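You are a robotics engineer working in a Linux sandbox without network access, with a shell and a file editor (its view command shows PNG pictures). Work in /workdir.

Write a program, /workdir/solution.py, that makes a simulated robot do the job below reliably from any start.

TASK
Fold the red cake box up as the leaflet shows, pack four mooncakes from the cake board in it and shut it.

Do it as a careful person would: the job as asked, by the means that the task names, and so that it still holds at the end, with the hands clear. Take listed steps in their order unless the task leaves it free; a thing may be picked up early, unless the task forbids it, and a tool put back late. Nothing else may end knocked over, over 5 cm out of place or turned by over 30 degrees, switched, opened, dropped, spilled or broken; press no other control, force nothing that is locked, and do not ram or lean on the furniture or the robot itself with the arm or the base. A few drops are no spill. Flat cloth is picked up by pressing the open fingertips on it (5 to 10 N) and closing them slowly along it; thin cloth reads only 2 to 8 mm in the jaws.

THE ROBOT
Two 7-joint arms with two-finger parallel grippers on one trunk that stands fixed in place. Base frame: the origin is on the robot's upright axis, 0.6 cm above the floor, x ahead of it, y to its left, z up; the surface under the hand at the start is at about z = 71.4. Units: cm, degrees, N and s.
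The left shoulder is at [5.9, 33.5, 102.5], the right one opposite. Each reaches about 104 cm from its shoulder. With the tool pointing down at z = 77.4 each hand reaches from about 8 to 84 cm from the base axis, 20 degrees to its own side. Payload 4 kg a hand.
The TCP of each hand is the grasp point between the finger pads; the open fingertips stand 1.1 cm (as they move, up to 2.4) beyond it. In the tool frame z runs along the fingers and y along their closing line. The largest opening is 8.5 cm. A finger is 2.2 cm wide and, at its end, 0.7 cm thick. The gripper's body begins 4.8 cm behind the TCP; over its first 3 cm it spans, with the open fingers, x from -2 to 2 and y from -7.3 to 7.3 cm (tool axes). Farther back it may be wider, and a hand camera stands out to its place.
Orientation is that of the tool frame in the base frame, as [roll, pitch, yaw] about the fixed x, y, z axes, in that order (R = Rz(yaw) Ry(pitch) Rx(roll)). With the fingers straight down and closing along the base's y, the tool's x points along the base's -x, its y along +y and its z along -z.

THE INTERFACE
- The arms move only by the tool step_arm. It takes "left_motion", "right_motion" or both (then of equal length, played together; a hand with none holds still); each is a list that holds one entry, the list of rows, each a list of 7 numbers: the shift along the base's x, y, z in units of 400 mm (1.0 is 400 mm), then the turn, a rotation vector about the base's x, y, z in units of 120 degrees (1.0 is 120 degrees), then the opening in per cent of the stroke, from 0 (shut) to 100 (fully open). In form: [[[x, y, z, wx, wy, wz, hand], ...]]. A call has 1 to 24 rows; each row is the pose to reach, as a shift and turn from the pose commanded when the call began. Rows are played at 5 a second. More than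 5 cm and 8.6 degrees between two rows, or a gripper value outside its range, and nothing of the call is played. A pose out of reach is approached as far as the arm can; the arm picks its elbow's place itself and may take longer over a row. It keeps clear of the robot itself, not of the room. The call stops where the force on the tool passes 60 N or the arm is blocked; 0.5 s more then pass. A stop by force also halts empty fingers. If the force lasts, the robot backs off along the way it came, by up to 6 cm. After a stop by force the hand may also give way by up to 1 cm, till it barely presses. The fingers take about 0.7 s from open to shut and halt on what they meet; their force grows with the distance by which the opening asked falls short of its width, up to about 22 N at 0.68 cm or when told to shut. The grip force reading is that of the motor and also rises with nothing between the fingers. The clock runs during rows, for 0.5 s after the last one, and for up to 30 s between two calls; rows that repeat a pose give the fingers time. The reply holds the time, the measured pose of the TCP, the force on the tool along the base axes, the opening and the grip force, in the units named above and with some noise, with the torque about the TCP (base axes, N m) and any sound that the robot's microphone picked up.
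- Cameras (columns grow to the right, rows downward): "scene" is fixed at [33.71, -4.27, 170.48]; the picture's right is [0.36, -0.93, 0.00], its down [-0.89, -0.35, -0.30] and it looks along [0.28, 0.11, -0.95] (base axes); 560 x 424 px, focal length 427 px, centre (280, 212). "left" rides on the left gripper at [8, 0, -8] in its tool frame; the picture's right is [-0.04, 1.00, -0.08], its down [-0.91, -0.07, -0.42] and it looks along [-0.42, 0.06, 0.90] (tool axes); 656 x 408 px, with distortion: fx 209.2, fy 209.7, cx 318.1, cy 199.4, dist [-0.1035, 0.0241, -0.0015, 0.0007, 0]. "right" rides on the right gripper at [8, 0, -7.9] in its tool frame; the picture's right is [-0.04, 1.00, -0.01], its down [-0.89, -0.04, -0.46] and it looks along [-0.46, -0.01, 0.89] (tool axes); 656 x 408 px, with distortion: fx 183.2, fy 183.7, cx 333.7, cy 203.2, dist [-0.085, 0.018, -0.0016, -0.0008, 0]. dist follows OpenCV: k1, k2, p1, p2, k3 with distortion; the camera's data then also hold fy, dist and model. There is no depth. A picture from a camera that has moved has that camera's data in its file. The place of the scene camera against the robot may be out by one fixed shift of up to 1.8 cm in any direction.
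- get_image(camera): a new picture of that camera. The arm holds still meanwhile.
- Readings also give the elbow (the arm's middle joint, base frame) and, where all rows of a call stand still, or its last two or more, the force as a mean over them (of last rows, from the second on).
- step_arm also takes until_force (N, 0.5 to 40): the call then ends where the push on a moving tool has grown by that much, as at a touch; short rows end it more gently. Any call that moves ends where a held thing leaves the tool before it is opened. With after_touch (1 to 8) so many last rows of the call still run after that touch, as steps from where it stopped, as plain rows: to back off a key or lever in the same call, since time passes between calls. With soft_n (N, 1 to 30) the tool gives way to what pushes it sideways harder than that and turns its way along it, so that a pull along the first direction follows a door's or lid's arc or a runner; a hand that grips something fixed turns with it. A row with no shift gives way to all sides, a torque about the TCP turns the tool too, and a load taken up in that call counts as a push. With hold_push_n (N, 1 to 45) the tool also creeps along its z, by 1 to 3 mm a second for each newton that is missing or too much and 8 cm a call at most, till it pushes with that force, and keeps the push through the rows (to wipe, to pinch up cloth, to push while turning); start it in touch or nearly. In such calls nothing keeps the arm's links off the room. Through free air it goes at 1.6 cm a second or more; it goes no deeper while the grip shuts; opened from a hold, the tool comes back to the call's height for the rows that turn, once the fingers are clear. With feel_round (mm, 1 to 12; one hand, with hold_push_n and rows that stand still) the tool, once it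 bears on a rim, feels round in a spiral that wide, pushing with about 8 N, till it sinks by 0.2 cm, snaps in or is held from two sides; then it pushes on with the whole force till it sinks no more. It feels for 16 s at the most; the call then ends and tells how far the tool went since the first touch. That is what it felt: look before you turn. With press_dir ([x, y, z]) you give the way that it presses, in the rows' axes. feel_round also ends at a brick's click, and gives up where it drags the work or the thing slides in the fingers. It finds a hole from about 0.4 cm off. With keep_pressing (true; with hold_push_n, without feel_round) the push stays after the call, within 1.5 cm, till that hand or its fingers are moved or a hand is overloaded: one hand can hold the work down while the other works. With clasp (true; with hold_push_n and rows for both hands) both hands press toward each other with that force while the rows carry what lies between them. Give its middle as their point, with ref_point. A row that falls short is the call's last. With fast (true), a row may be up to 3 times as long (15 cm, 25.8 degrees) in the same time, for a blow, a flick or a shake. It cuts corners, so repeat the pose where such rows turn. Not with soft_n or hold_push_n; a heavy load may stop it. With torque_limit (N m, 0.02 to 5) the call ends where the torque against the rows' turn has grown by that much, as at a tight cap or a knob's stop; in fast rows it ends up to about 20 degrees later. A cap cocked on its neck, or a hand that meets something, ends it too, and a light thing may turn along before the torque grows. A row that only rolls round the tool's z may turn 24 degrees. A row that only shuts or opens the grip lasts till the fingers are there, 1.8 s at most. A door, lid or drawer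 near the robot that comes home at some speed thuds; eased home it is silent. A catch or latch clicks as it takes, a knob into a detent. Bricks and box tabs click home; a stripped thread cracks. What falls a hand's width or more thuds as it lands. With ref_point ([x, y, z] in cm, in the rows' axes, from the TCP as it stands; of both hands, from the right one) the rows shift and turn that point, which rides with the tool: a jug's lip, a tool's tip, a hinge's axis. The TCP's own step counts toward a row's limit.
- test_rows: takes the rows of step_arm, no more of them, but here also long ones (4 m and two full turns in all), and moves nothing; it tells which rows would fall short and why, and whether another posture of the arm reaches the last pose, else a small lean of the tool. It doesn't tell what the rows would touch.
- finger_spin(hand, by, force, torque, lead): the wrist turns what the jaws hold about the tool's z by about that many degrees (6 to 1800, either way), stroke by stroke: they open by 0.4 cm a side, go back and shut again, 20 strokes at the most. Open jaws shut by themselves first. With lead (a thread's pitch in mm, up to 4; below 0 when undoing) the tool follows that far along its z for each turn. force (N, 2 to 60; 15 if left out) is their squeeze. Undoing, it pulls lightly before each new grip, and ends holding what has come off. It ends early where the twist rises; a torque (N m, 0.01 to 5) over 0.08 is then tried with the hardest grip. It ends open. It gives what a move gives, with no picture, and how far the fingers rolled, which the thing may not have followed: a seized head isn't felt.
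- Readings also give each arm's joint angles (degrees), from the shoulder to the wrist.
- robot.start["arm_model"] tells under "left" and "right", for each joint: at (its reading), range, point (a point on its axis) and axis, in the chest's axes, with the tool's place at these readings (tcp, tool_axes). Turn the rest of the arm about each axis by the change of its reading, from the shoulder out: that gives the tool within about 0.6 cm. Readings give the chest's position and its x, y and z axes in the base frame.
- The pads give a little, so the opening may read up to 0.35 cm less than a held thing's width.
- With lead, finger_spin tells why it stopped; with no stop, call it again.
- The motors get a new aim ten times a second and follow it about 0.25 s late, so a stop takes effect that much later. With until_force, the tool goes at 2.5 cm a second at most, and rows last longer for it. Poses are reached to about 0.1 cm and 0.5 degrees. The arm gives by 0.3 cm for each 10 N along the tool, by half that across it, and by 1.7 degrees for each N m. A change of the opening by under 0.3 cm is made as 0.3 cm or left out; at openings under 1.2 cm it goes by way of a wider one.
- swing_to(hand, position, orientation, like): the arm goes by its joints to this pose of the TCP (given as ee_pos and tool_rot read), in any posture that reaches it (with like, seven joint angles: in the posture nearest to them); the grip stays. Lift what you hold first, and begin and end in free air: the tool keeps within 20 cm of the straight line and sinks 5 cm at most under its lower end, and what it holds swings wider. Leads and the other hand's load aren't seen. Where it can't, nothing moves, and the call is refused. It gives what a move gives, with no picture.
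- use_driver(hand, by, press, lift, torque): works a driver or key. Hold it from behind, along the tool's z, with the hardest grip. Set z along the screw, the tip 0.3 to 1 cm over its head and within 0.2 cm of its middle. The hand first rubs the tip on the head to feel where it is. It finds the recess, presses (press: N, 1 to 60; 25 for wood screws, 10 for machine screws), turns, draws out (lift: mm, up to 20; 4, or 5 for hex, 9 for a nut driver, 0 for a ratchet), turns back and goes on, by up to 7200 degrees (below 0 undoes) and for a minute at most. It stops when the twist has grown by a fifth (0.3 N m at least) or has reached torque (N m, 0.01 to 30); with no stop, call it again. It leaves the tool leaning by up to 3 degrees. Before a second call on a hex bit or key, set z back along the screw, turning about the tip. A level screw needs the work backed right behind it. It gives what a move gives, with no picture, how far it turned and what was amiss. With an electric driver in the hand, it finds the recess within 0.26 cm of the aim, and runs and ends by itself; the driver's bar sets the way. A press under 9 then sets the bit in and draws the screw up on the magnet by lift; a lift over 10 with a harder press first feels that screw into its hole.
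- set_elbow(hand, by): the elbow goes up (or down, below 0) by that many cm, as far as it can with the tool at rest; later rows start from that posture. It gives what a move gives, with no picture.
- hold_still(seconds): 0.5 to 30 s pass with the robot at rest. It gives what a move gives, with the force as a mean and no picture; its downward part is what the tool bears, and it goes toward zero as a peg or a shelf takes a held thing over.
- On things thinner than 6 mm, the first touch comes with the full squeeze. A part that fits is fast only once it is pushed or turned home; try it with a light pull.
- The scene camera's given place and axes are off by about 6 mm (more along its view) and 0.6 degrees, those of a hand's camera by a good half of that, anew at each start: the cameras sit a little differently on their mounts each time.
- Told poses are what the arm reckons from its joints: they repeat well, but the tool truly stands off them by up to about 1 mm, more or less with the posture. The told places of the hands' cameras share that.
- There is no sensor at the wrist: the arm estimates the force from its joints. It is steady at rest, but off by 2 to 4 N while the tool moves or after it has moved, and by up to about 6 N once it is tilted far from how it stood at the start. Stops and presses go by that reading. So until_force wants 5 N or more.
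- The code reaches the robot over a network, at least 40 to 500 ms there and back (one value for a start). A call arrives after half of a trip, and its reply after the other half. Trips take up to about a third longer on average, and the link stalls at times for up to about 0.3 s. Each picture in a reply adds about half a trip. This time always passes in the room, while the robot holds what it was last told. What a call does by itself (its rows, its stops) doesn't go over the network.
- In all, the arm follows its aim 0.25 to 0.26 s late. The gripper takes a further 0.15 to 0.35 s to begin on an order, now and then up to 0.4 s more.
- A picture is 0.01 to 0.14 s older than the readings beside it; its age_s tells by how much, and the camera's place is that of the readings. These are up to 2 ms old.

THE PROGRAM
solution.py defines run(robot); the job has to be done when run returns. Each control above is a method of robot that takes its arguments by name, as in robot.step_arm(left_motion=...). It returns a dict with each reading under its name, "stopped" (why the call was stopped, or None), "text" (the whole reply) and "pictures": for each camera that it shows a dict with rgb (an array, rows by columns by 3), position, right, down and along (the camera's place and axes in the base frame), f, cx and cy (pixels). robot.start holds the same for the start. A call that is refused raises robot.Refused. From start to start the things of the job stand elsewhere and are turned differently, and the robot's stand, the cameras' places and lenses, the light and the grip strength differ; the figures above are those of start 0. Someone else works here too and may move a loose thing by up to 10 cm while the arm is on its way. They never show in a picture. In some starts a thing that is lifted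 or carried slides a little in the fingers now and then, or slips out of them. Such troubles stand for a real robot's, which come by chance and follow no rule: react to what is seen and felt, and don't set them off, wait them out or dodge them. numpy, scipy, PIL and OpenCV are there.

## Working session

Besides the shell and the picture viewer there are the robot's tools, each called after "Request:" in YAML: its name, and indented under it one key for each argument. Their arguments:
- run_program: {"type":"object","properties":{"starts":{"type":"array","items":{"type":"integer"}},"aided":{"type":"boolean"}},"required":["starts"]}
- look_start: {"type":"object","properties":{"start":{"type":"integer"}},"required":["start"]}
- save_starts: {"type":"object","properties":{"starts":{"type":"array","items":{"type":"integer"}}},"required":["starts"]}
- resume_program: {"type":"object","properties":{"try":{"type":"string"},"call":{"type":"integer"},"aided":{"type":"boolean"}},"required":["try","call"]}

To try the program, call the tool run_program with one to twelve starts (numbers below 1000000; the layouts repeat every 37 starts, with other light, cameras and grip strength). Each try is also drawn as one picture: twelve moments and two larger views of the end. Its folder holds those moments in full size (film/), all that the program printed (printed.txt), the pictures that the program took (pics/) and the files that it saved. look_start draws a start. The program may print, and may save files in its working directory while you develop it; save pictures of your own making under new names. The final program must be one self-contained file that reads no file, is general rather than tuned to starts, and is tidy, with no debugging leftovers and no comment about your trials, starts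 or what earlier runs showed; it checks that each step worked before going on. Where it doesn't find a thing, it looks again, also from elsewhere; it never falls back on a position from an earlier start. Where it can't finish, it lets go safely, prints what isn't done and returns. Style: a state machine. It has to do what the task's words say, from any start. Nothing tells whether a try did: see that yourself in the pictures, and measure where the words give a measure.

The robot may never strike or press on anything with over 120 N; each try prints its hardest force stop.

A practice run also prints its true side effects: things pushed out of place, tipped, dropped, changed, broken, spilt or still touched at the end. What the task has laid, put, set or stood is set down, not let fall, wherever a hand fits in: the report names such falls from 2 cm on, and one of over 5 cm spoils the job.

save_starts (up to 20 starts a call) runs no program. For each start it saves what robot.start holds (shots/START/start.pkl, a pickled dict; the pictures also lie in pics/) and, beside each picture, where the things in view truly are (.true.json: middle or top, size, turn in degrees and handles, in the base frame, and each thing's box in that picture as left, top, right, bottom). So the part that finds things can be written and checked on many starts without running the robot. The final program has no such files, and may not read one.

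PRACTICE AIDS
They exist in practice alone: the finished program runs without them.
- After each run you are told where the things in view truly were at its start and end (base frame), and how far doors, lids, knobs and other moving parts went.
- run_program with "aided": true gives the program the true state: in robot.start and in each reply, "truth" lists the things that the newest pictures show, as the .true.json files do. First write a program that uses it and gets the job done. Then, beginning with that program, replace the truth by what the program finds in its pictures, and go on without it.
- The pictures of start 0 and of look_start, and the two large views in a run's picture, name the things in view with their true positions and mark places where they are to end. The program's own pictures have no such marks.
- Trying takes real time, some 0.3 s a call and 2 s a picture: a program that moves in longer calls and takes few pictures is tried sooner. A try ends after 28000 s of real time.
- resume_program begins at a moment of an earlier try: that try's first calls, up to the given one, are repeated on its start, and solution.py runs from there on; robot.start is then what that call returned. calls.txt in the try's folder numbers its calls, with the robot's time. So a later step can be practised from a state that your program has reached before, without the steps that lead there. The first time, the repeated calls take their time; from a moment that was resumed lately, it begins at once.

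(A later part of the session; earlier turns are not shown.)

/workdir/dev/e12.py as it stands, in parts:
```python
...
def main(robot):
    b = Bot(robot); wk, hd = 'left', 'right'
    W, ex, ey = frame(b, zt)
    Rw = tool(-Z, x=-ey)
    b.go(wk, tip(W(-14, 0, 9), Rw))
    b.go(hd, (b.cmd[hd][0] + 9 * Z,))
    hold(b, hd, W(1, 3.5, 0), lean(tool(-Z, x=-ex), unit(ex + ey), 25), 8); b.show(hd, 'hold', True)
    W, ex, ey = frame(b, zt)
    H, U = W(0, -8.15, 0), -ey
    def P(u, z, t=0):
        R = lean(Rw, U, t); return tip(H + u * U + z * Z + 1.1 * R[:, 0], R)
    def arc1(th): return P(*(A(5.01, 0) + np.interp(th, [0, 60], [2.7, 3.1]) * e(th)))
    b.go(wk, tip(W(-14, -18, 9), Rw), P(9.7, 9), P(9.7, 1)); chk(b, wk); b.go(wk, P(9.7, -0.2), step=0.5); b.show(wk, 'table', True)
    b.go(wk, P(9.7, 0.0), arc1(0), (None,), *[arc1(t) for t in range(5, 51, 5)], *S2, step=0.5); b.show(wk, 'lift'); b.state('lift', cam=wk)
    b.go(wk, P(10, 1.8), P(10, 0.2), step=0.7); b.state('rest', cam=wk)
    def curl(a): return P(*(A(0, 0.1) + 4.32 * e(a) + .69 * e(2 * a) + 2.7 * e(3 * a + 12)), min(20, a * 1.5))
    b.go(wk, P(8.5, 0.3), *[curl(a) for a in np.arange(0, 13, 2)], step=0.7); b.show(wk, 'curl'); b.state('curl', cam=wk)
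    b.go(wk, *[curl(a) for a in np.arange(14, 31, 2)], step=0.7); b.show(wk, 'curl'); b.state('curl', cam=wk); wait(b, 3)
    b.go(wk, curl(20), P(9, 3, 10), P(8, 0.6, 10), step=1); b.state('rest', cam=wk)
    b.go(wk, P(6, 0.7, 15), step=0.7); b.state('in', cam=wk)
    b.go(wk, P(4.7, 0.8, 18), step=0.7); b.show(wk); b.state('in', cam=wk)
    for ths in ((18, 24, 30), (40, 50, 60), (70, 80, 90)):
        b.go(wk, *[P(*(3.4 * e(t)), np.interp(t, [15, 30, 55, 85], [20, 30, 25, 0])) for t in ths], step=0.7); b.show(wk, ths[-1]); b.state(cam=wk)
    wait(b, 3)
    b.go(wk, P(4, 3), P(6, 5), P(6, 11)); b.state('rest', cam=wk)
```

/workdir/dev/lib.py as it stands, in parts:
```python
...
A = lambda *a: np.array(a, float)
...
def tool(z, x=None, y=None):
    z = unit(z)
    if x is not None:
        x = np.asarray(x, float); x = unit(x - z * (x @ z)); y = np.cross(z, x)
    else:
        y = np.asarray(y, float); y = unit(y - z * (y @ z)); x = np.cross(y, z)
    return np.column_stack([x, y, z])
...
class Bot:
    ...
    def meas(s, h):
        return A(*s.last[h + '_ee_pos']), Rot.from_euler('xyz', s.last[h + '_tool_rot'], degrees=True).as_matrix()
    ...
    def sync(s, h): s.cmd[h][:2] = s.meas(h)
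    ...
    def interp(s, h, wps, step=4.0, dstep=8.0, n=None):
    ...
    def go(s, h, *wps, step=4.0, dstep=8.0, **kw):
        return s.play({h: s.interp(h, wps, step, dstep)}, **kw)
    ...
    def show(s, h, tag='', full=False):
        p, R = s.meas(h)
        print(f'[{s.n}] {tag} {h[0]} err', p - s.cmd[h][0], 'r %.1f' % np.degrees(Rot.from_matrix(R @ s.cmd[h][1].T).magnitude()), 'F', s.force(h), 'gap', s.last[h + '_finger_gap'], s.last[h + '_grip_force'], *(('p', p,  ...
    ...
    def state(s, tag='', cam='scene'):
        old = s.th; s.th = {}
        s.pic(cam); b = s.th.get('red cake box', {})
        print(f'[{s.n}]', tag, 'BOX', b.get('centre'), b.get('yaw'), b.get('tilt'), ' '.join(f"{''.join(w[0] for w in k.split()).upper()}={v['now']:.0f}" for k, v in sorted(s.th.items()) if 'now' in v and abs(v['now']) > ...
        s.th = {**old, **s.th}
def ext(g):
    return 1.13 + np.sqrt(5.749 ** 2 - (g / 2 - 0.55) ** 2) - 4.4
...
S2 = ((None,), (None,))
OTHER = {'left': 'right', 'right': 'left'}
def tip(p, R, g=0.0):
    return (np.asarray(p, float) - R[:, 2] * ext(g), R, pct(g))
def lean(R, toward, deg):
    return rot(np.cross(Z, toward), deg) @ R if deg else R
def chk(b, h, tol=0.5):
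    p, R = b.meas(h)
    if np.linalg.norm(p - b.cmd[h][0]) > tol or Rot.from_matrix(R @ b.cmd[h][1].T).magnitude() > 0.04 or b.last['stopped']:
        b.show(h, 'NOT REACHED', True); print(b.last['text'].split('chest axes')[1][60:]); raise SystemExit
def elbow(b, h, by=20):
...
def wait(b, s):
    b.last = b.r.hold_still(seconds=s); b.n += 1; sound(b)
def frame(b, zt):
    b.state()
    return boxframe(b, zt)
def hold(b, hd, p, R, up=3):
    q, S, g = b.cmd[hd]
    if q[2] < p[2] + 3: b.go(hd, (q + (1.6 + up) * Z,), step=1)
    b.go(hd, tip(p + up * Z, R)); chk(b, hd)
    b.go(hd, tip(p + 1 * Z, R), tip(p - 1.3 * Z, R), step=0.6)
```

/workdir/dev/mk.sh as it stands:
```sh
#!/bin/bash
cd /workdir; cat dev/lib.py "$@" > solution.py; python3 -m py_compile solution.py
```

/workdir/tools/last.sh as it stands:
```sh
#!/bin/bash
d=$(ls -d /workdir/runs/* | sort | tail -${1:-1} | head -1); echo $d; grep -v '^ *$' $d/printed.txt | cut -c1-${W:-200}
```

View /workdir/runs/018_start33/film.png

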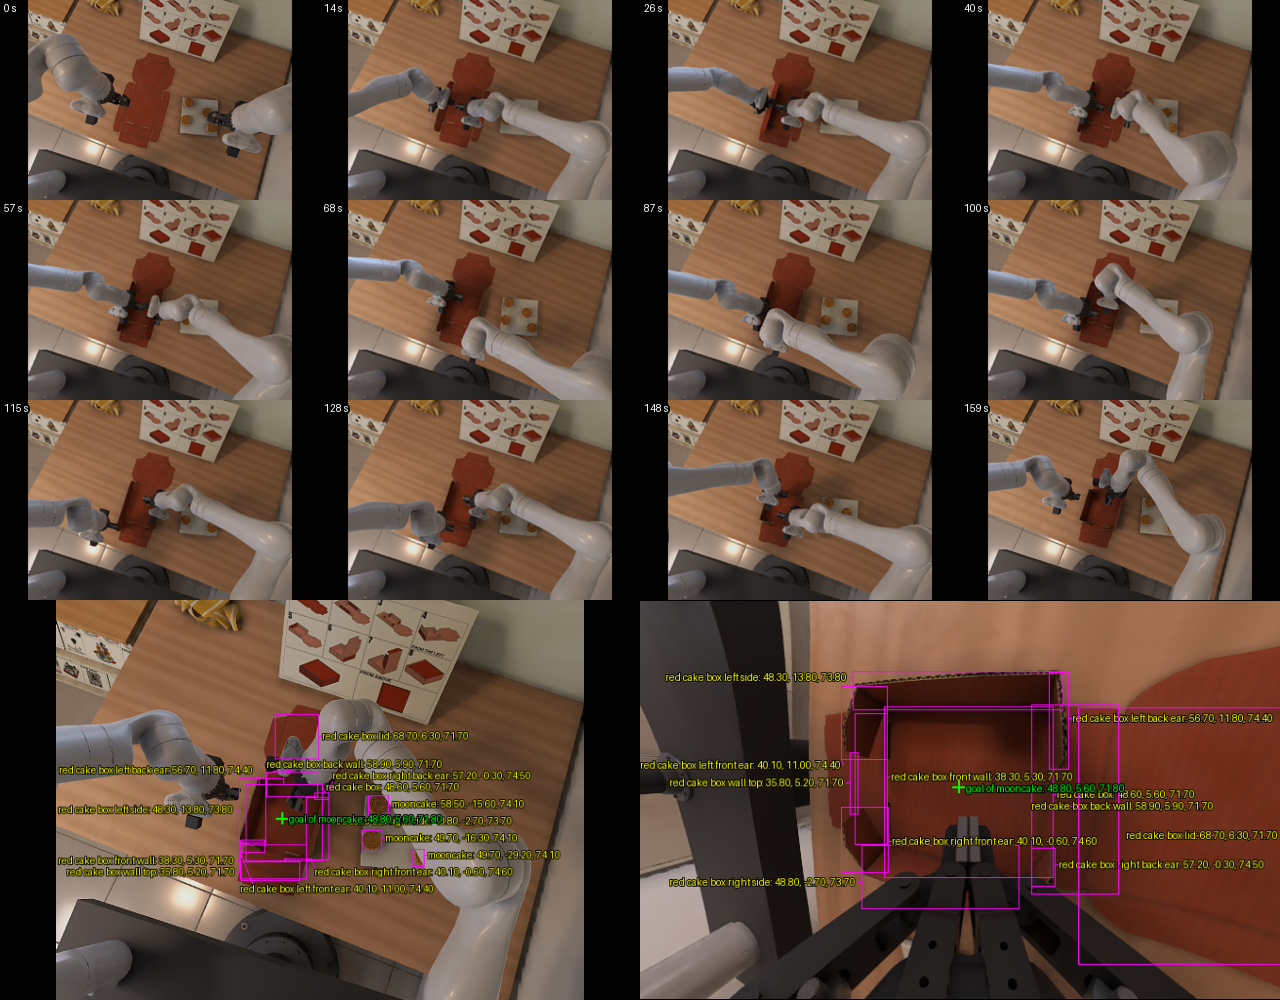

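```bash
cd /workdir && python3 - <<'EOF'
s=open('dev/lib.py').read()
s=s.replace("""        b.show(h, 'NOT REACHED', True); print(b.last['text'].split('chest axes')[1][60:]); raise SystemExit""","""        b.show(h, 'NOT REACHED', True); print([l for l in b.last['text'].split('\\n') if not l.startswith(('left_', 'right_', 'chest', 'time'))])
        st = b.last['stopped']; wait(b, 1); b.show(h, 'later', True); b.go(h, (None,)); b.show(h, 'again', True)
        if st or np.linalg.norm(b.meas(h)[0] - b.cmd[h][0]) > tol: raise SystemExit""")
open('dev/lib.py','w').write(s)
EOF
dev/mk.sh dev/e12.py
```

```text
(no output)
```

Request:
resume_program:
  try: "017_start33"
  call: 76
  aided: true

```text
start 33: the program ran to its end; ended at 162 s after 6 calls; force stops 0; side effects: none; picture: runs/019_start33/film.png
truly, at the start (base frame, cm): red cake box middle [48.4, 5.7, 71.7], turned -88.0 degrees; mooncake middle [49.7, -16.3, 74.1], turned 116.0 degrees; red cake box inside top [48.5, 5.7, 71.8], turned -88.0 degrees; mooncake middle [58.5, -15.6, 74.1], turned -158.0 degrees; mooncake middle [49.7, -29.2, 74.1], turned 38.0 degrees; mooncake middle [56.2, -25.2, 74.1], turned -35.0 degrees; red cake box left side middle [48.1, 15.5, 71.7], turned to 0.0 degrees (shut 90.0, open 0.0); red cake box left front ear middle [37.6, 15.2, 71.7], turned to -0.0 degrees (shut 90.0, open 0.0); red cake box front wall middle [38.0, 5.4, 71.7], turned to -0.0 degrees (shut 90.0, open 0.0); cake board middle [53.7, -22.5, 72.1], turned 101.0 degrees; red cake box wall top middle [35.6, 5.3, 71.7], turned to -0.0 degrees (shut 90.0, open 0.0); red cake box inner wall middle [33.1, 5.3, 71.7], turned to 0.0 degrees (shut 90.0, open 0.0); red cake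 box left back ear middle [58.4, 15.7, 71.7], turned to 0.0 degrees (shut 90.0, open 0.0); red cake box back wall middle [58.7, 6.0, 71.7], turned to -0.0 degrees (shut 90.0, open 0.0); red cake box right side middle [48.6, -4.1, 71.7], turned to 0.0 degrees (shut 90.0, open 0.0); red cake box right front ear middle [38.1, -4.4, 71.7], turned to -0.0 degrees (shut 90.0, open 0.0)
truly, at the end (base frame, cm): red cake box middle [48.6, 5.6, 71.7], turned -88.0 degrees; mooncake middle [49.7, -16.3, 74.1], turned 116.0 degrees; red cake box inside top [48.8, 5.6, 71.8], turned -88.0 degrees; mooncake middle [58.5, -15.6, 74.1], turned -158.0 degrees; mooncake middle [49.7, -29.2, 74.1], turned 38.0 degrees; red cake box right back ear middle [57.2, -0.3, 74.5], turned to 74.5 degrees (shut 90.0, open 0.0); red cake box right side middle [48.8, -2.7, 73.7], turned to 70.5 degrees (shut 90.0, open 0.0); red cake box left back ear middle [56.7, 11.8, 74.4], turned to 79.3 degrees (shut 90.0, open 0.0); red cake box back wall middle [58.9, 5.9, 71.7], turned to -0.0 degrees (shut 90.0, open 0.0); red cake box left side middle [48.3, 13.8, 73.8], turned to 75.2 degrees (shut 90.0, open 0.0); red cake box right front ear middle [40.1, -0.6, 74.6], turned to 72.5 degrees (shut 90.0, open 0.0); red cake box left front ear middle [40.1, 11.0, 74.4], turned to 79.1 degrees (shut 90.0, open 0.0); red cake box front wall middle [38.3, 5.3, 71.7], turned to 0.0 degrees (shut 90.0, open 0.0); red cake box lid middle [68.7, 6.3, 71.7], turned to 0.0 degrees (shut 90.0, open 0.0); red cake box wall top middle [35.8, 5.2, 71.7], turned to -0.0 degrees (shut 90.0, open 0.0); red cake box right lid wing middle [69.3, -2.6, 71.7], turned to 0.0 degrees (shut 90.0, open 0.0)
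truly, parts that move: red cake box left side turns from 90 (shut) to 0 (open) degrees: 0 at the start, 0 to 75.2 on the way, 75.2 at the end; red cake box left front ear turns from 90 (shut) to 0 (open) degrees: -0 at the start, -0 to 79.1 on the way, 79.1 at the end; red cake box front wall turns from 90 (shut) to 0 (open) degrees: -0 at the start, -0 to -0 on the way, 0 at the end; red cake box wall top turns from 90 (shut) to 0 (open) degrees: -0 at the start, -0 to -0 on the way, -0 at the end; red cake box inner wall turns from 90 (shut) to 0 (open) degrees: 0 at the start, 0 to 0 on the way, -0 at the end; red cake box left back ear turns from 90 (shut) to 0 (open) degrees: 0 at the start, 0 to 79.3 on the way, 79.3 at the end; red cake box back wall turns from 90 (shut) to 0 (open) degrees: -0 at the start, -0 to -0 on the way, -0 at the end; red cake box right side turns from 90 (shut) to 0 (open) degrees: 0 at the start, 0 to 70.5 on the way, 70.5 at the end
```

```bash
cd /workdir && W=600 tools/last.sh
```

```text
/workdir/runs/019_start33
[1]  BOX [48.7, 5.8, 71.7] -88.0 0 LBE=79 LFE=79 LS=75 RBE=74 RFE=73 RS=70
[4] NOT REACHED r err [-0.16 -0.16 -1.6 ] r 1.2 F [-1.7  2.1 -0.8] gap 0.0 70.4 p [52.87  4.08 80.08] q [ 11  65 -38  60  10  69  56] el [43.5, -26.31, 120.29]
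["right joints allow a turn about the tool's z of: [260.0, -140.0]"]
[5] later r err [-0.18 -0.2  -1.57] r 1.1 F [-2.4  1.3 -1.3] gap 0.0 70.0 p [52.85  4.04 80.11] q [ 11  65 -38  60  10  69  56] el [43.49, -26.39, 120.5]
[6] again r err [-0.19 -0.2  -1.57] r 1.1 F [-2.5  1.4 -1.3] gap 0.0 70.6 p [52.84  4.04 80.11] q [ 11  65 -38  60  10  69  56] el [43.49, -26.39, 120.5]
```

```bash
cd /workdir && python3 - <<'EOF'
s=open('dev/lib.py').read()
s=s.replace("""        st = b.last['stopped']; wait(b, 1); b.show(h, 'later', True); b.go(h, (None,)); b.show(h, 'again', True)
        if st or np.linalg.norm(b.meas(h)[0] - b.cmd[h][0]) > tol: raise SystemExit""","""        for dz in (0, 2, -2):
            r = b.r.test_rows(**{h + '_motion': [[[0, 0, dz / 40, 0, 0, 0, b.cmd[h][2]]]]}); print({k: v for k, v in r.items() if k not in ('pictures', 'truth')})
        b.show(OTHER[h], 'other', True)
        raise SystemExit""")
open('dev/lib.py','w').write(s)
EOF
dev/mk.sh dev/e12.py
```

```text
(no output)
```

Request:
resume_program:
  try: "017_start33"
  call: 76
  aided: true

```text
start 33: the program ran to its end; ended at 160 s after 7 calls; force stops 0; side effects: none; picture: runs/020_start33/film.png
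truly, at the start (base frame, cm): red cake box middle [48.4, 5.7, 71.7], turned -88.0 degrees; mooncake middle [49.7, -16.3, 74.1], turned 116.0 degrees; red cake box inside top [48.5, 5.7, 71.8], turned -88.0 degrees; mooncake middle [58.5, -15.6, 74.1], turned -158.0 degrees; mooncake middle [49.7, -29.2, 74.1], turned 38.0 degrees; mooncake middle [56.2, -25.2, 74.1], turned -35.0 degrees; red cake box left side middle [48.1, 15.5, 71.7], turned to 0.0 degrees (shut 90.0, open 0.0); red cake box left front ear middle [37.6, 15.2, 71.7], turned to -0.0 degrees (shut 90.0, open 0.0); red cake box front wall middle [38.0, 5.4, 71.7], turned to -0.0 degrees (shut 90.0, open 0.0); cake board middle [53.7, -22.5, 72.1], turned 101.0 degrees; red cake box wall top middle [35.6, 5.3, 71.7], turned to -0.0 degrees (shut 90.0, open 0.0); red cake box inner wall middle [33.1, 5.3, 71.7], turned to 0.0 degrees (shut 90.0, open 0.0); red cake box left back ear middle [58.4, 15.7, 71.7], turned to 0.0 degrees (shut 90.0, open 0.0); red cake box back wall middle [58.7, 6.0, 71.7], turned to -0.0 degrees (shut 90.0, open 0.0); red cake box right side middle [48.6, -4.1, 71.7], turned to 0.0 degrees (shut 90.0, open 0.0); red cake box right front ear middle [38.1, -4.4, 71.7], turned to -0.0 degrees (shut 90.0, open 0.0)
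truly, at the end (base frame, cm): red cake box middle [48.6, 5.6, 71.7], turned -88.0 degrees; mooncake middle [49.7, -16.3, 74.1], turned 116.0 degrees; red cake box inside top [48.8, 5.7, 71.8], turned -88.0 degrees; mooncake middle [58.5, -15.6, 74.1], turned -158.0 degrees; mooncake middle [49.7, -29.2, 74.1], turned 38.0 degrees; red cake box right back ear middle [57.3, -0.2, 74.5], turned to 74.5 degrees (shut 90.0, open 0.0); red cake box right side middle [48.9, -2.7, 73.7], turned to 70.5 degrees (shut 90.0, open 0.0); red cake box left back ear middle [56.7, 11.8, 74.4], turned to 79.3 degrees (shut 90.0, open 0.0); red cake box back wall middle [58.9, 6.0, 71.7], turned to 0.0 degrees (shut 90.0, open 0.0); red cake box left side middle [48.3, 13.8, 73.8], turned to 75.2 degrees (shut 90.0, open 0.0); red cake box right front ear middle [40.1, -0.6, 74.6], turned to 72.5 degrees (shut 90.0, open 0.0); red cake box left front ear middle [40.1, 11.0, 74.4], turned to 79.1 degrees (shut 90.0, open 0.0); red cake box front wall middle [38.3, 5.3, 71.7], turned to 0.0 degrees (shut 90.0, open 0.0); red cake box lid middle [68.7, 6.3, 71.7], turned to -0.0 degrees (shut 90.0, open 0.0); red cake box wall top middle [35.8, 5.2, 71.7], turned to -0.0 degrees (shut 90.0, open 0.0); red cake box right lid wing middle [69.3, -2.5, 71.7], turned to 0.0 degrees (shut 90.0, open 0.0)
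truly, parts that move: red cake box left side turns from 90 (shut) to 0 (open) degrees: 0 at the start, 0 to 75.2 on the way, 75.2 at the end; red cake box left front ear turns from 90 (shut) to 0 (open) degrees: -0 at the start, -0 to 79.1 on the way, 79.1 at the end; red cake box front wall turns from 90 (shut) to 0 (open) degrees: -0 at the start, -0 to -0 on the way, 0 at the end; red cake box wall top turns from 90 (shut) to 0 (open) degrees: -0 at the start, -0 to -0 on the way, -0 at the end; red cake box inner wall turns from 90 (shut) to 0 (open) degrees: 0 at the start, 0 to 0 on the way, -0 at the end; red cake box left back ear turns from 90 (shut) to 0 (open) degrees: 0 at the start, 0 to 79.3 on the way, 79.3 at the end; red cake box back wall turns from 90 (shut) to 0 (open) degrees: -0 at the start, -0 to -0 on the way, 0 at the end; red cake box right side turns from 90 (shut) to 0 (open) degrees: 0 at the start, 0 to 70.5 on the way, 70.5 at the end
```

```bash
cd /workdir && W=900 tools/last.sh
```

```text
/workdir/runs/020_start33
[1]  BOX [48.7, 5.8, 71.7] -88.0 0 LBE=79 LFE=79 LS=75 RBE=74 RFE=73 RS=70
[4] NOT REACHED r err [-0.12 -0.21 -1.63] r 1.3 F [-2.3  1.4 -0.6] gap 0.0 69.7 p [52.91  4.03 80.05] q [ 11  66 -38  60  10  69  56] el [43.48, -26.39, 120.32]
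["right joints allow a turn about the tool's z of: [260.0, -140.0]"]
{'stopped': None, 'text': 'every row is in reach', 'every row is in reach': ''}
{'stopped': None, 'text': 'every row is in reach', 'every row is in reach': ''}
{'stopped': None, 'text': 'every row is in reach', 'every row is in reach': ''}
[4] other l err [ 0.07  0.12 -0.04] r 0.4 F [-0.9 -0.9  2. ] gap 0.0 76.2 p [48.37 19.95 82.87] q [ -8  40 -38 103  32  48 132] el [32.71, 37.3, 134.77]
```

```bash
cd /workdir && sed -i 's/    b.go(hd, (b.cmd\[hd\]\[0\] + 9 \* Z,))/    b.go(hd, (b.cmd[hd][0] + 9 * Z,)); b.sync(hd)/' dev/e12.py && dev/mk.sh dev/e12.py
```

```text
(no output)
```

Request:
resume_program:
  try: "017_start33"
  call: 76
  aided: true

```text
start 33: the program ran to its end; ended at 202 s after 32 calls; force stops 0; side effects: cake box is still touched; picture: runs/021_start33/film.png
truly, at the start (base frame, cm): red cake box middle [48.4, 5.7, 71.7], turned -88.0 degrees; mooncake middle [49.7, -16.3, 74.1], turned 116.0 degrees; red cake box inside top [48.5, 5.7, 71.8], turned -88.0 degrees; mooncake middle [58.5, -15.6, 74.1], turned -158.0 degrees; mooncake middle [49.7, -29.2, 74.1], turned 38.0 degrees; mooncake middle [56.2, -25.2, 74.1], turned -35.0 degrees; red cake box left side middle [48.1, 15.5, 71.7], turned to 0.0 degrees (shut 90.0, open 0.0); red cake box left front ear middle [37.6, 15.2, 71.7], turned to -0.0 degrees (shut 90.0, open 0.0); red cake box front wall middle [38.0, 5.4, 71.7], turned to -0.0 degrees (shut 90.0, open 0.0); cake board middle [53.7, -22.5, 72.1], turned 101.0 degrees; red cake box wall top middle [35.6, 5.3, 71.7], turned to -0.0 degrees (shut 90.0, open 0.0); red cake box inner wall middle [33.1, 5.3, 71.7], turned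 to 0.0 degrees (shut 90.0, open 0.0); red cake box left back ear middle [58.4, 15.7, 71.7], turned to 0.0 degrees (shut 90.0, open 0.0); red cake box back wall middle [58.7, 6.0, 71.7], turned to -0.0 degrees (shut 90.0, open 0.0); red cake box right side middle [48.6, -4.1, 71.7], turned to 0.0 degrees (shut 90.0, open 0.0); red cake box right front ear middle [38.1, -4.4, 71.7], turned to -0.0 degrees (shut 90.0, open 0.0)
truly, at the end (base frame, cm): red cake box middle [49.6, 5.9, 71.7], turned -88.0 degrees; mooncake middle [49.7, -16.3, 74.1], turned 116.0 degrees; red cake box inside top [49.8, 5.9, 71.8], turned -88.0 degrees; mooncake middle [58.5, -15.6, 74.1], turned -158.0 degrees; mooncake middle [49.7, -29.2, 74.1], turned 38.0 degrees; mooncake middle [56.2, -25.2, 74.1], turned -35.0 degrees; red cake box right back ear middle [58.2, 0.0, 74.5], turned to 74.4 degrees (shut 90.0, open 0.0); red cake box back wall middle [59.9, 6.2, 71.7], turned to 0.0 degrees (shut 90.0, open 0.0); red cake box right side middle [49.8, -2.4, 73.7], turned to 70.5 degrees (shut 90.0, open 0.0); red cake box left back ear middle [57.7, 12.0, 74.4], turned to 79.2 degrees (shut 90.0, open 0.0); red cake box left side middle [49.4, 14.1, 73.8], turned to 75.2 degrees (shut 90.0, open 0.0); red cake box inner wall middle [34.3, 5.5, 71.7], turned to 0.1 degrees (shut 90.0, open 0.0); red cake box wall top middle [36.8, 5.6, 71.7], turned to -0.1 degrees (shut 90.0, open 0.0); red cake box right front ear middle [41.1, -0.2, 74.6], turned to 72.5 degrees (shut 90.0, open 0.0); red cake box left front ear middle [41.1, 11.3, 74.4], turned to 79.1 degrees (shut 90.0, open 0.0); red cake box front wall middle [39.3, 5.6, 71.7], turned to 0.0 degrees (shut 90.0, open 0.0)
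truly, parts that move: red cake box left side turns from 90 (shut) to 0 (open) degrees: 0 at the start, 0 to 75.2 on the way, 75.2 at the end; red cake box left front ear turns from 90 (shut) to 0 (open) degrees: -0 at the start, -0 to 79.1 on the way, 79.1 at the end; red cake box front wall turns from 90 (shut) to 0 (open) degrees: -0 at the start, -0 to 3.4 on the way, 0 at the end; red cake box wall top turns from 90 (shut) to 0 (open) degrees: -0 at the start, -0.1 to 11.1 on the way, -0.1 at the end; red cake box inner wall turns from 90 (shut) to 0 (open) degrees: 0 at the start, 0 to 10.6 on the way, 0.1 at the end; red cake box left back ear turns from 90 (shut) to 0 (open) degrees: 0 at the start, 0 to 79.3 on the way, 79.2 at the end; red cake box back wall turns from 90 (shut) to 0 (open) degrees: -0 at the start, -0 to -0 on the way, 0 at the end; red cake box right side turns from 90 (shut) to 0 (open) degrees: 0 at the start, 0 to 70.5 on the way, 70.5 at the end
```

```bash
cd /workdir && W=900 tools/last.sh
```

```text
/workdir/runs/021_start33
[1]  BOX [48.7, 5.8, 71.7] -88.0 0 LBE=79 LFE=79 LS=75 RBE=74 RFE=73 RS=70
[5] hold r err [0.19 0.16 1.88] r 0.5 F [-8.3 -4.2 31. ] gap 0.0 84.9 p [53.22  4.4  74.26] q [ 12  70 -36  60  11  63  58] el [44.71, -25.6, 117.1]
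[6]  BOX [48.8, 5.8, 71.7] -88.0 0 LBE=79 LFE=79 LS=75 RBE=74 RFE=72 RS=70
[8] table l err [0.04 0.16 0.2 ] r 0.4 F [-1.   3.1  9.7] gap 0.0 75.9 p [29.86  5.32 73.91] q [ 32  43 -23 122  42  24  89] el [30.4, 18.31, 133.51]
[9] lift l err [-0.83  0.19 -0.15] r 1.4 F [-12.9  -0.5   3.9] gap 0.0 85.4
[10] lift BOX [49.7, 5.9, 71.7] -88.0 0 FW=3 IW=11 LBE=79 LFE=79 LS=75 RBE=74 RFE=72 RS=70 WT=11
[12] rest BOX [49.6, 5.9, 71.7] -88.0 0 LBE=79 LFE=79 LS=75 RBE=74 RFE=72 RS=70
[13] curl l err [0.01 0.06 0.  ] r 0.4 F [-1.8  0.3  1.9] gap 0.0 75.8
[14] curl BOX [49.6, 5.9, 71.7] -88.0 0 LBE=79 LFE=79 LS=75 RBE=74 RFE=72 RS=70
[15] curl l err [0.05 0.12 0.  ] r 0.3 F [-0.5 -1.6  2.9] gap 0.0 75.4
[16] curl BOX [49.6, 5.9, 71.7] -88.0 0 LBE=79 LFE=79 LS=75 RBE=74 RFE=72 RS=70
[19] rest BOX [49.5, 5.9, 71.7] -88.0 0 LBE=79 LFE=79 LS=75 RBE=74 RFE=72 RS=70
[21] in BOX [49.5, 5.9, 71.7] -88.0 0 LBE=79 LFE=79 LS=75 RBE=74 RFE=72 RS=70
[22]  l err [-0.01  0.22  0.15] r 0.4 F [-3.2  0.8  8.8] gap 0.0 86.2
[23] in BOX [49.7, 5.9, 71.7] -88.0 0 LBE=79 LFE=79 LS=75 RBE=74 RFE=72 RS=70
[24] 30 l err [-0.    0.09 -0.03] r 0.4 F [-2.1 -2.9  2.6] gap 0.0 76.2
[25]  BOX [49.7, 5.9, 71.7] -88.0 0 LBE=79 LFE=79 LS=75 RBE=74 RFE=72 RS=70
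[26] 60 l err [0.01 0.09 0.03] r 0.2 F [-4.3 -2.7  1.6] gap 0.0 75.9
[27]  BOX [49.7, 5.9, 71.7] -88.0 0 LBE=79 LFE=79 LS=75 RBE=74 RFE=72 RS=70
[28] 90 l err [0.01 0.05 0.02] r 0.3 F [ 0.8 -0.2  1.1] gap 0.0 75.9
[29]  BOX [49.7, 5.9, 71.7] -88.0 0 LBE=79 LFE=79 LS=75 RBE=74 RFE=72 RS=70
[32] rest BOX [49.6, 5.9, 71.7] -88.0 0 LBE=79 LFE=79 LS=75 RBE=74 RFE=72 RS=70
```

```bash
cd /workdir && cat >> dev/lib.py <<'EOF'
def e(a): return A(np.cos(np.radians(a)), np.sin(np.radians(a)))
EOF
cat > dev/e12.py <<'EOF'
zt = 71.46
def main(robot):
    b = Bot(robot); wk, hd = 'left', 'right'
    W, ex, ey = frame(b, zt)
    Rw = tool(-Z, x=-ey)
    b.go(wk, tip(W(-14, 0, 9), Rw))
    b.go(hd, (b.cmd[hd][0] + 9 * Z,)); b.sync(hd)
    hold(b, hd, W(1, 3.5, 0), lean(lean(tool(-Z, x=-ex), ex, 20), ey, 8), 8); b.show(hd, 'hold', True)
    W, ex, ey = frame(b, zt)
    H, U = W(0, -8.15, 0), -ey
    def P(u, z, t=0):
        R = lean(Rw, U, t); return tip(H + u * U + z * Z + 1.1 * R[:, 0], R)
    def corner():
        p, R = b.meas(wk); c = p + R[:, 2] * ext(0) - 1.1 * R[:, 0] - H; return A(c @ U, c[2])
    b.go(wk, tip(W(-14, -18, 9), Rw), P(9.7, 9), P(9.7, 1)); chk(b, wk); b.go(wk, P(9.7, -0.2), step=0.5); b.show(wk, 'table', True)
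    b.go(wk, P(9.7, 0.0), P(8.95 - 1.2, 0), (None,), step=0.5); b.show(wk, 'pre'); c = corner(); print('corner', c); b.state(cam=wk)
    def arc1(th): return P(*(A(c[0] - 4.29, 0.15) + 4.29 * e(th) - 0.15 * e(th + 90) + A(0.085, 0.05) * (min(th / 8, 4) * e(th + 90) - 14 * e(th))))
    b.go(wk, *[arc1(t) for t in range(0, 41, 5)], step=0.5); b.show(wk, 'lift'); b.state('lift', cam=wk); print('corner', corner())
    b.go(wk, *[arc1(t) for t in range(45, 76, 5)], *S2, step=0.5); b.show(wk, 'lift'); b.state('lift', cam=wk); print('corner', corner()); wait(b, 2)
    b.go(wk, P(8.5, 4.5), P(10, 1.8), P(10, 0.2), step=0.7); b.state('rest', cam=wk)
    W, ex, ey = frame(b, zt); H = W(0, -8.15, 0)
    def curl(a): return P(*(A(0, 0.1) + 4.32 * e(a) + .69 * e(2 * a) + 2.7 * e(3 * a + 12)), min(20, a * 1.5))
    b.go(wk, P(8.5, 0.3), *[curl(a) for a in np.arange(0, 13, 2)], step=0.7); b.show(wk, 'curl'); b.state('curl', cam=wk)
    b.go(wk, *[curl(a) for a in np.arange(14, 41, 2)], step=0.7); b.show(wk, 'curl'); b.state('curl', cam=wk); wait(b, 3)
    b.go(wk, curl(30), curl(20), P(9, 3, 10), P(8, 0.6, 10), step=1); b.state('rest', cam=wk)
    b.go(wk, P(6, 0.7, 15), step=0.7); b.state('in', cam=wk)
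    b.go(wk, P(4.7, 0.8, 18), step=0.7); b.show(wk); b.state('in', cam=wk)
    for ths in ((18, 24, 30), (40, 50, 60), (70, 80, 90)):
        b.go(wk, *[P(*(3.4 * e(t)), np.interp(t, [15, 30, 55, 85], [20, 30, 25, 0])) for t in ths], step=0.7); b.show(wk, ths[-1]); b.state(cam=wk)
    wait(b, 3)
    b.go(wk, P(4, 3), P(6, 5), P(6, 11)); b.state('rest', cam=wk)
    b.go(hd, (b.cmd[hd][0] + 3 * Z,))
EOF
dev/mk.sh dev/e12.py
```

```text
(no output)
```

Request:
resume_program:
  try: "017_start33"
  call: 76
  aided: true

```text
start 33: the program ran to its end; ended at 212 s after 39 calls; force stops 0; side effects: the hand isn't clear of cake box; picture: runs/022_start33/film.png
truly, at the start (base frame, cm): red cake box middle [48.4, 5.7, 71.7], turned -88.0 degrees; mooncake middle [49.7, -16.3, 74.1], turned 116.0 degrees; red cake box inside top [48.5, 5.7, 71.8], turned -88.0 degrees; mooncake middle [58.5, -15.6, 74.1], turned -158.0 degrees; mooncake middle [49.7, -29.2, 74.1], turned 38.0 degrees; mooncake middle [56.2, -25.2, 74.1], turned -35.0 degrees; red cake box left side middle [48.1, 15.5, 71.7], turned to 0.0 degrees (shut 90.0, open 0.0); red cake box left front ear middle [37.6, 15.2, 71.7], turned to -0.0 degrees (shut 90.0, open 0.0); red cake box front wall middle [38.0, 5.4, 71.7], turned to -0.0 degrees (shut 90.0, open 0.0); cake board middle [53.7, -22.5, 72.1], turned 101.0 degrees; red cake box wall top middle [35.6, 5.3, 71.7], turned to -0.0 degrees (shut 90.0, open 0.0); red cake box inner wall middle [33.1, 5.3, 71.7], turned to 0.0 degrees (shut 90.0, open 0.0); red cake box left back ear middle [58.4, 15.7, 71.7], turned to 0.0 degrees (shut 90.0, open 0.0); red cake box back wall middle [58.7, 6.0, 71.7], turned to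 -0.0 degrees (shut 90.0, open 0.0); red cake box right side middle [48.6, -4.1, 71.7], turned to 0.0 degrees (shut 90.0, open 0.0); red cake box right front ear middle [38.1, -4.4, 71.7], turned to -0.0 degrees (shut 90.0, open 0.0)
truly, at the end (base frame, cm): red cake box middle [48.8, 5.6, 71.7], turned -89.0 degrees; mooncake middle [49.7, -16.3, 74.1], turned 116.0 degrees; red cake box inside top [48.9, 5.6, 71.8], turned -89.0 degrees; mooncake middle [58.5, -15.6, 74.1], turned -158.0 degrees; mooncake middle [49.7, -29.2, 74.1], turned 38.0 degrees; mooncake middle [56.2, -25.2, 74.1], turned -35.0 degrees; red cake box right back ear middle [57.4, -0.4, 74.5], turned to 74.4 degrees (shut 90.0, open 0.0); red cake box back wall middle [59.1, 5.8, 71.7], turned to 0.0 degrees (shut 90.0, open 0.0); red cake box inner wall middle [37.6, 5.3, 77.6], turned to 44.6 degrees (shut 90.0, open 0.0); red cake box right side middle [48.9, -2.8, 73.7], turned to 70.5 degrees (shut 90.0, open 0.0); red cake box left back ear middle [56.9, 11.6, 74.4], turned to 79.2 degrees (shut 90.0, open 0.0); red cake box wall top middle [37.6, 5.3, 75.2], turned to 2.5 degrees (shut 90.0, open 0.0); red cake box left side middle [48.6, 13.8, 73.8], turned to 75.2 degrees (shut 90.0, open 0.0); red cake box front wall middle [39.2, 5.4, 73.3], turned to 49.2 degrees (shut 90.0, open 0.0); red cake box left front ear middle [40.3, 11.0, 74.4], turned to 79.1 degrees (shut 90.0, open 0.0); red cake box right front ear middle [40.3, -0.5, 74.6], turned to 72.5 degrees (shut 90.0, open 0.0)
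truly, parts that move: red cake box left side turns from 90 (shut) to 0 (open) degrees: 0 at the start, 0 to 75.2 on the way, 75.2 at the end; red cake box left front ear turns from 90 (shut) to 0 (open) degrees: -0 at the start, -0 to 90.3 on the way, 79.1 at the end; red cake box front wall turns from 90 (shut) to 0 (open) degrees: -0 at the start, -0 to 90.4 on the way, 49.2 at the end; red cake box wall top turns from 90 (shut) to 0 (open) degrees: -0 at the start, -0.1 to 15.2 on the way, 2.5 at the end; red cake box inner wall turns from 90 (shut) to 0 (open) degrees: 0 at the start, 0 to 81.3 on the way, 44.6 at the end; red cake box left back ear turns from 90 (shut) to 0 (open) degrees: 0 at the start, 0 to 79.3 on the way, 79.2 at the end; red cake box back wall turns from 90 (shut) to 0 (open) degrees: -0 at the start, -0 to 0.1 on the way, 0 at the end; red cake box right side turns from 90 (shut) to 0 (open) degrees: 0 at the start, 0 to 70.5 on the way, 70.5 at the end
```

```bash
cd /workdir && W=900 tools/last.sh | sed 's/LBE=79 //; s/RBE=74 //'; tail -1 runs/022*/calls.txt
```

```text
/workdir/runs/022_start33
[1]  BOX [48.7, 5.8, 71.7] -88.0 0 LFE=79 LS=75 RFE=73 RS=70
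[5] hold r err [0.18 0.16 1.9 ] r 0.7 F [-7.9 -3.8 30.9] gap 0.0 85.3 p [52.8   4.28 74.34] q [ 10  63 -35  77  13  44  54] el [42.9, -27.3, 121.81]
[6]  BOX [48.8, 5.8, 71.7] -88.0 0 LFE=79 LS=75 RFE=72 RS=70
[8] table l err [0.09 0.07 0.22] r 0.4 F [-2.2  0.8  9.5] gap 0.0 75.6 p [29.99  5.31 73.93] q [ 32  43 -23 122  41  23  89] el [30.42, 18.38, 133.49]
[9] pre l err [-0.69  0.16  0.04] r 1.1 F [-14.4  -1.2   6.7] gap 0.0 85.6
corner [8.48 0.02]
[10]  BOX [49.5, 5.9, 71.7] -88.0 0 LFE=79 LS=75 RFE=72 RS=70
[11] lift l err [-0.93  0.21 -0.03] r 1.5 F [-16.7  -0.1   5. ] gap 0.0 85.4
[12] lift BOX [49.9, 5.9, 71.7] -89.0 0 IW=18 LFE=79 LS=75 RFE=72 RS=70 WT=15
corner [7.44 2.44]
[13] lift l err [-0.2   0.03  0.07] r 0.5 F [-3.9  0.5  6.2] gap 0.0 85.8
[14] lift BOX [49.9, 5.9, 71.7] -89.0 0 IW=67 LFE=79 LS=75 RFE=72 RS=70 WT=10
corner [5.03 3.69]
[17] rest BOX [49.8, 5.9, 71.7] -89.0 0 IW=36 LFE=79 LS=75 RFE=72 RS=70 WT=2
[18]  BOX [49.8, 5.9, 71.7] -89.0 0 IW=36 LFE=79 LS=75 RFE=72 RS=70 WT=2
[19] curl l err [-0.01  0.1  -0.09] r 0.2 F [-1.5  0.1  1.3] gap 0.0 82.8
[20] curl BOX [49.8, 5.9, 71.7] -89.0 0 FW=8 IW=47 LFE=79 LS=75 RFE=72 RS=70 WT=6
[21] curl l err [-0.04  0.06  0.12] r 0.4 F [-4.8 -1.2  3.5] gap 0.0 85.7
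[22] curl BOX [49.8, 5.9, 71.7] -89.0 0 FW=43 IW=81 LFE=79 LS=75 RFE=72 RS=70 WT=14
[25] rest BOX [49.7, 5.9, 71.7] -89.0 0 FW=21 IW=45 LFE=79 LS=75 RFE=72 RS=70 WT=3
[27] in BOX [49.7, 5.9, 71.7] -89.0 0 FW=21 IW=45 LFE=79 LS=75 RFE=72 RS=70 WT=3
[28]  l err [ 0.04  0.1  -0.06] r 0.4 F [-4.4 -0.9  3. ] gap 0.0 76.1
[29] in BOX [49.7, 5.9, 71.7] -89.0 0 FW=23 IW=49 LFE=79 LS=75 RFE=72 RS=70 WT=4
[30] 30 l err [-0.29  0.07  0.09] r 0.3 F [-9.  -0.2  5.9] gap 0.0 84.7
[31]  BOX [49.9, 5.9, 71.7] -89.0 0 FW=38 IW=45 LFE=79 LS=75 RFE=72 RS=70 WT=2
[32] 60 l err [-0.19  0.05 -0.07] r 0.3 F [-6.   0.8  3.1] gap 0.0 85.6
[33]  BOX [49.9, 5.9, 71.7] -89.0 0 FW=62 IW=45 LFE=80 LS=75 RFE=78 RS=70 WT=2
[34] 90 l err [-0.18  0.06 -0.01] r 0.4 F [-5.6 -1.6  2.2] gap 0.0 85.5
[35]  BOX [49.8, 6.0, 71.7] -89.0 0 FW=90 IW=45 LFE=90 LS=75 RFE=93 RS=70 WT=2
[38] rest BOX [49.8, 6.0, 71.7] -89.0 0 FW=50 IW=45 LFE=79 LS=75 RFE=73 RS=70 WT=2
115 212.3 s step_arm
```

```bash
cd /workdir && cat > dev/e13.py <<'EOF'
zt = 71.46
def main(robot):
    b = Bot(robot); wk, hd = 'left', 'right'
    W, ex, ey = frame(b, zt)
    Rw = tool(-Z, x=ex)
    hold(b, hd, W(1, 3.0, 0), lean(lean(tool(-Z, x=-ex), ex, 15), ey, 20), 4); b.show(hd, 'hold', True)
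    W, ex, ey = frame(b, zt)
    def G(yi, z, g): return tip(W(0, yi - g / 2, z), Rw, g)
    b.go(wk, G(-14.5, 11, 5)); chk(b, wk); b.show(wk, '', True)
    b.go(wk, G(-14.5, 5.8, 5), step=1.5)
    for y, z, g in ((-11, 6.5, 5), (-8.5, 6.8, 5), (-7, 6.4, 5), (-6, 5.6, 5), (-5.4, 4.6, 5), (-5.3, 3.7, 5), (-5.3, 3.5, 4.2), (-5.3, 3.3, 3.4), (-5.3, 2.5, 3.2), (-5.4, 1.7, 3.1), (-5.6, 1.0, 2.8), (-6.2, 1.0, 2.2), (-6.8, 1.0, 1.6), (-7.3, 1.0, 1.0), (-7.8, 1.0, 0)):
        b.go(wk, G(y, z, g), *S2, step=0.5); b.show(wk, (y, z, g)); b.state(cam=wk)
    b.show(hd)
    b.go(wk, G(-6.3, 1.0, 3), *S2, *S2); b.state('open', cam=wk)
    b.go(wk, G(-6.3, 8, 3)); b.go(hd, (b.cmd[hd][0] + 3 * Z,)); b.state('up', cam=wk)
EOF
dev/mk.sh dev/e13.py
```

```text
(no output)
```

Request:
resume_program:
  try: "022_start33"
  call: 115
  aided: true

```text
start 33: the program ran to its end; ended at 254 s after 41 calls; force stops 0; side effects: cake box inner is still touched; picture: runs/023_start33/film.png
truly, at the start (base frame, cm): red cake box middle [48.4, 5.7, 71.7], turned -88.0 degrees; mooncake middle [49.7, -16.3, 74.1], turned 116.0 degrees; red cake box inside top [48.5, 5.7, 71.8], turned -88.0 degrees; mooncake middle [58.5, -15.6, 74.1], turned -158.0 degrees; mooncake middle [49.7, -29.2, 74.1], turned 38.0 degrees; mooncake middle [56.2, -25.2, 74.1], turned -35.0 degrees; red cake box left side middle [48.1, 15.5, 71.7], turned to 0.0 degrees (shut 90.0, open 0.0); red cake box left front ear middle [37.6, 15.2, 71.7], turned to -0.0 degrees (shut 90.0, open 0.0); red cake box front wall middle [38.0, 5.4, 71.7], turned to -0.0 degrees (shut 90.0, open 0.0); cake board middle [53.7, -22.5, 72.1], turned 101.0 degrees; red cake box wall top middle [35.6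, 5.3, 71.7], turned to -0.0 degrees (shut 90.0, open 0.0); red cake box inner wall middle [33.1, 5.3, 71.7], turned to 0.0 degrees (shut 90.0, open 0.0); red cake box left back ear middle [58.4, 15.7, 71.7], turned to 0.0 degrees (shut 90.0, open 0.0); red cake box back wall middle [58.7, 6.0, 71.7], turned to -0.0 degrees (shut 90.0, open 0.0); red cake box right side middle [48.6, -4.1, 71.7], turned to 0.0 degrees (shut 90.0, open 0.0); red cake box right front ear middle [38.1, -4.4, 71.7], turned to -0.0 degrees (shut 90.0, open 0.0)
truly, at the end (base frame, cm): red cake box middle [49.6, 5.8, 71.7], turned -89.0 degrees; mooncake middle [49.7, -16.3, 74.1], turned 116.0 degrees; red cake box inside top [49.7, 5.8, 71.8], turned -89.0 degrees; mooncake middle [58.5, -15.6, 74.1], turned -158.0 degrees; red cake box inner wall middle [39.7, 5.6, 78.0], turned to 48.2 degrees (shut 90.0, open 0.0); red cake box wall top middle [39.1, 5.6, 75.7], turned to 3.3 degrees (shut 90.0, open 0.0); red cake box right back ear middle [58.2, 0.1, 74.3], turned to 74.3 degrees (shut 90.0, open 0.0); red cake box right side middle [49.7, -2.4, 73.8], turned to 76.6 degrees (shut 90.0, open 0.0); red cake box front wall middle [40.3, 5.6, 73.5], turned to 60.0 degrees (shut 90.0, open 0.0); red cake box back wall middle [59.9, 6.0, 71.7], turned to -0.0 degrees (shut 90.0, open 0.0); red cake box left front ear middle [41.2, 11.2, 74.4], turned to 80.2 degrees (shut 90.0, open 0.0); red cake box left back ear middle [57.7, 11.8, 74.3], turned to 79.1 degrees (shut 90.0, open 0.0); red cake box right front ear middle [41.4, 0.1, 74.4], turned to 80.2 degrees (shut 90.0, open 0.0); red cake box left side middle [49.4, 14.0, 73.8], turned to 76.6 degrees (shut 90.0, open 0.0);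 red cake box lid middle [69.7, 6.2, 71.7], turned to 0.0 degrees (shut 90.0, open 0.0); red cake box right lid wing middle [70.2, -2.6, 71.7], turned to 0.0 degrees (shut 90.0, open 0.0)
truly, parts that move: red cake box left side turns from 90 (shut) to 0 (open) degrees: 0 at the start, 0 to 76.6 on the way, 76.6 at the end; red cake box left front ear turns from 90 (shut) to 0 (open) degrees: -0 at the start, -0 to 105.8 on the way, 80.2 at the end; red cake box front wall turns from 90 (shut) to 0 (open) degrees: -0 at the start, -0 to 94 on the way, 60 at the end; red cake box wall top turns from 90 (shut) to 0 (open) degrees: -0 at the start, -0.1 to 15.2 on the way, 3.3 at the end; red cake box inner wall turns from 90 (shut) to 0 (open) degrees: 0 at the start, 0 to 81.3 on the way, 48.2 at the end; red cake box left back ear turns from 90 (shut) to 0 (open) degrees: 0 at the start, 0 to 79.3 on the way, 79.1 at the end; red cake box back wall turns from 90 (shut) to 0 (open) degrees: -0 at the start, -0 to 0.1 on the way, -0 at the end; red cake box right side turns from 90 (shut) to 0 (open) degrees: 0 at the start, 0 to 76.6 on the way, 76.6 at the end
```

```bash
cd /workdir && W=900 tools/last.sh | sed 's/LBE=79 //; s/RBE=74 //'; tail -1 runs/023*/calls.txt
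```

```text
/workdir/runs/023_start33
[1]  BOX [48.8, 5.6, 71.7] -89.0 0 FW=49 IW=45 LFE=79 LS=75 RFE=72 RS=70 WT=2
[3] hold r err [0.17 0.09 1.83] r 0.2 F [-5.8 -4.9 28. ] gap 0.0 85.6 p [52.78  4.12 74.22] q [ 15  70 -32  58   7  67  56] el [44.21, -23.59, 117.31]
[4]  BOX [48.9, 5.7, 71.7] -89.0 0 FW=49 IW=45 LFE=79 LS=75 RFE=72 RS=70 WT=2
[5]  l err [-0.04  0.04  0.02] r 0.1 F [-1.1 -0.2  1.2] gap 5.0 0.0 p [31.82  5.38 84.62] q [ 39  27 -10 116   8  38  35] el [20.99, 21.71, 140.1]
[7] (-11, 6.5, 5) l err [-0.03  0.04  0.02] r 0.2 F [-3.2 -0.7  1.1] gap 5.0 0.0
[8]  BOX [48.9, 5.7, 71.7] -89.0 0 FW=60 IW=47 LFE=79 LS=75 RFE=77 RS=70 WT=3
[9] (-8.5, 6.8, 5) l err [-0.02  0.06  0.  ] r 0.3 F [-4.2 -0.5  2.7] gap 5.0 0.1
[10]  BOX [48.9, 5.7, 71.7] -89.0 0 FW=77 IW=50 LFE=86 LS=75 RFE=84 RS=70 WT=4
[11] (-7, 6.4, 5) l err [-0.03  0.07  0.03] r 0.3 F [-3.4 -2.1  2.9] gap 5.0 0.1
[12]  BOX [49.0, 5.8, 71.7] -89.0 0 FW=87 IW=56 LFE=89 LS=75 RFE=91 RS=71 WT=5
[13] (-6, 5.6, 5) l err [0.13 0.08 0.2 ] r 0.3 F [-1.2  1.2  7.1] gap 5.04 0.9
[14]  BOX [49.0, 5.8, 71.7] -89.0 0 FW=91 IW=64 LFE=93 LS=75 RFE=98 RS=72 WT=7
[15] (-5.4, 4.6, 5) l err [0.21 0.09 0.32] r 0.4 F [-2.4  0.5  8. ] gap 5.11 1.8
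[16]  BOX [49.0, 5.8, 71.7] -89.0 0 FW=82 IW=75 LFE=87 LS=75 RFE=87 RS=73 WT=8
[17] (-5.3, 3.7, 5) l err [0.24 0.03 0.3 ] r 0.4 F [-0.9 -1.2  6.2] gap 5.15 1.8
[18]  BOX [49.0, 5.8, 71.7] -89.0 0 FW=80 IW=78 LFE=86 LS=75 RFE=86 RS=74 WT=9
[19] (-5.3, 3.5, 4.2) l err [0.13 0.02 0.19] r 0.3 F [-1.5 -0.2  4. ] gap 4.43 0.8
[20]  BOX [49.0, 5.8, 71.7] -89.0 0 FW=81 IW=77 LFE=87 LS=75 RFE=87 RS=74 WT=9
[21] (-5.3, 3.3, 3.4) l err [0.02 0.01 0.33] r 0.3 F [-3.1 -2.3  8.7] gap 3.6 2.4
[22]  BOX [49.0, 5.8, 71.7] -89.0 0 FW=91 IW=69 LFE=92 LS=76 RFE=96 RS=74 WT=6
[23] (-5.3, 2.5, 3.2) l err [-0.12 -0.03  0.72] r 0.3 F [-7.7  0.8 19.1] gap 3.46 6.1
[24]  BOX [49.0, 5.8, 71.7] -89.0 0 FW=92 IW=68 LFE=98 LS=76 RFE=98 RS=74 WT=7
[25] (-5.4, 1.7, 3.1) l err [-0.08 -0.05  1.1 ] r 0.4 F [-8.8  0.7 24.8] gap 3.31 9.4
[26]  BOX [49.0, 5.8, 71.7] -89.0 0 FW=94 IW=70 LFE=106 LS=75 RFE=105 RS=74 WT=8
[27] (-5.6, 1.0, 2.8) l err [-0.08 -0.06  1.68] r 0.3 F [-10.8   3.7  37.5] gap 3.35 36.8
[28]  BOX [49.0, 5.8, 71.7] -89.0 0 FW=94 IW=72 LFE=106 LS=75 RFE=105 RS=75 WT=8
[29] (-6.2, 1.0, 2.2) l err [ 0.2  -0.05  1.64] r 0.3 F [-8.3  2.7 34.3] gap 3.35 76.0
[30]  BOX [49.0, 5.8, 71.7] -89.0 0 FW=94 IW=74 LFE=105 LS=75 RFE=105 RS=75 WT=7
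[31] (-6.8, 1.0, 1.6) l err [ 0.42 -0.05  1.59] r 0.3 F [-6.5  3.6 32.9] gap 3.35 76.2
[32]  BOX [49.0, 5.8, 71.7] -89.0 0 FW=93 IW=75 LFE=103 LS=75 RFE=103 RS=75 WT=7
[33] (-7.3, 1.0, 1.0) l err [ 0.49 -0.05  1.56] r 0.5 F [-4.4  1.7 32.3] gap 3.38 77.6
[34]  BOX [49.0, 5.8, 71.7] -88.0 0 FW=91 IW=78 LFE=101 LS=75 RFE=101 RS=75 WT=8
[35] (-7.8, 1.0, 0) l err [ 0.33 -0.07  1.58] r 0.3 F [-6.7  1.6 32.6] gap 3.38 77.4
[36]  BOX [49.0, 5.8, 71.7] -88.0 0 FW=89 IW=80 LFE=99 LS=76 RFE=99 RS=76 WT=10
[36]  r err [0.31 0.22 1.82] r 0.3 F [-2.8 -2.9 27.1] gap 0.0 85.9
[38] open BOX [49.0, 5.8, 71.7] -88.0 0 FW=89 IW=80 LFE=89 LS=77 RFE=89 RS=77 WT=11
  call 39 stopped: stopped in row 2 (left hand): the held thing left the tool; the commanded pose is now the measured one
[41] up BOX [49.6, 5.8, 71.7] -89.0 0 FW=60 IW=48 LFE=80 LS=77 RFE=80 RS=77 WT=3
156 254.2 s get_image
```

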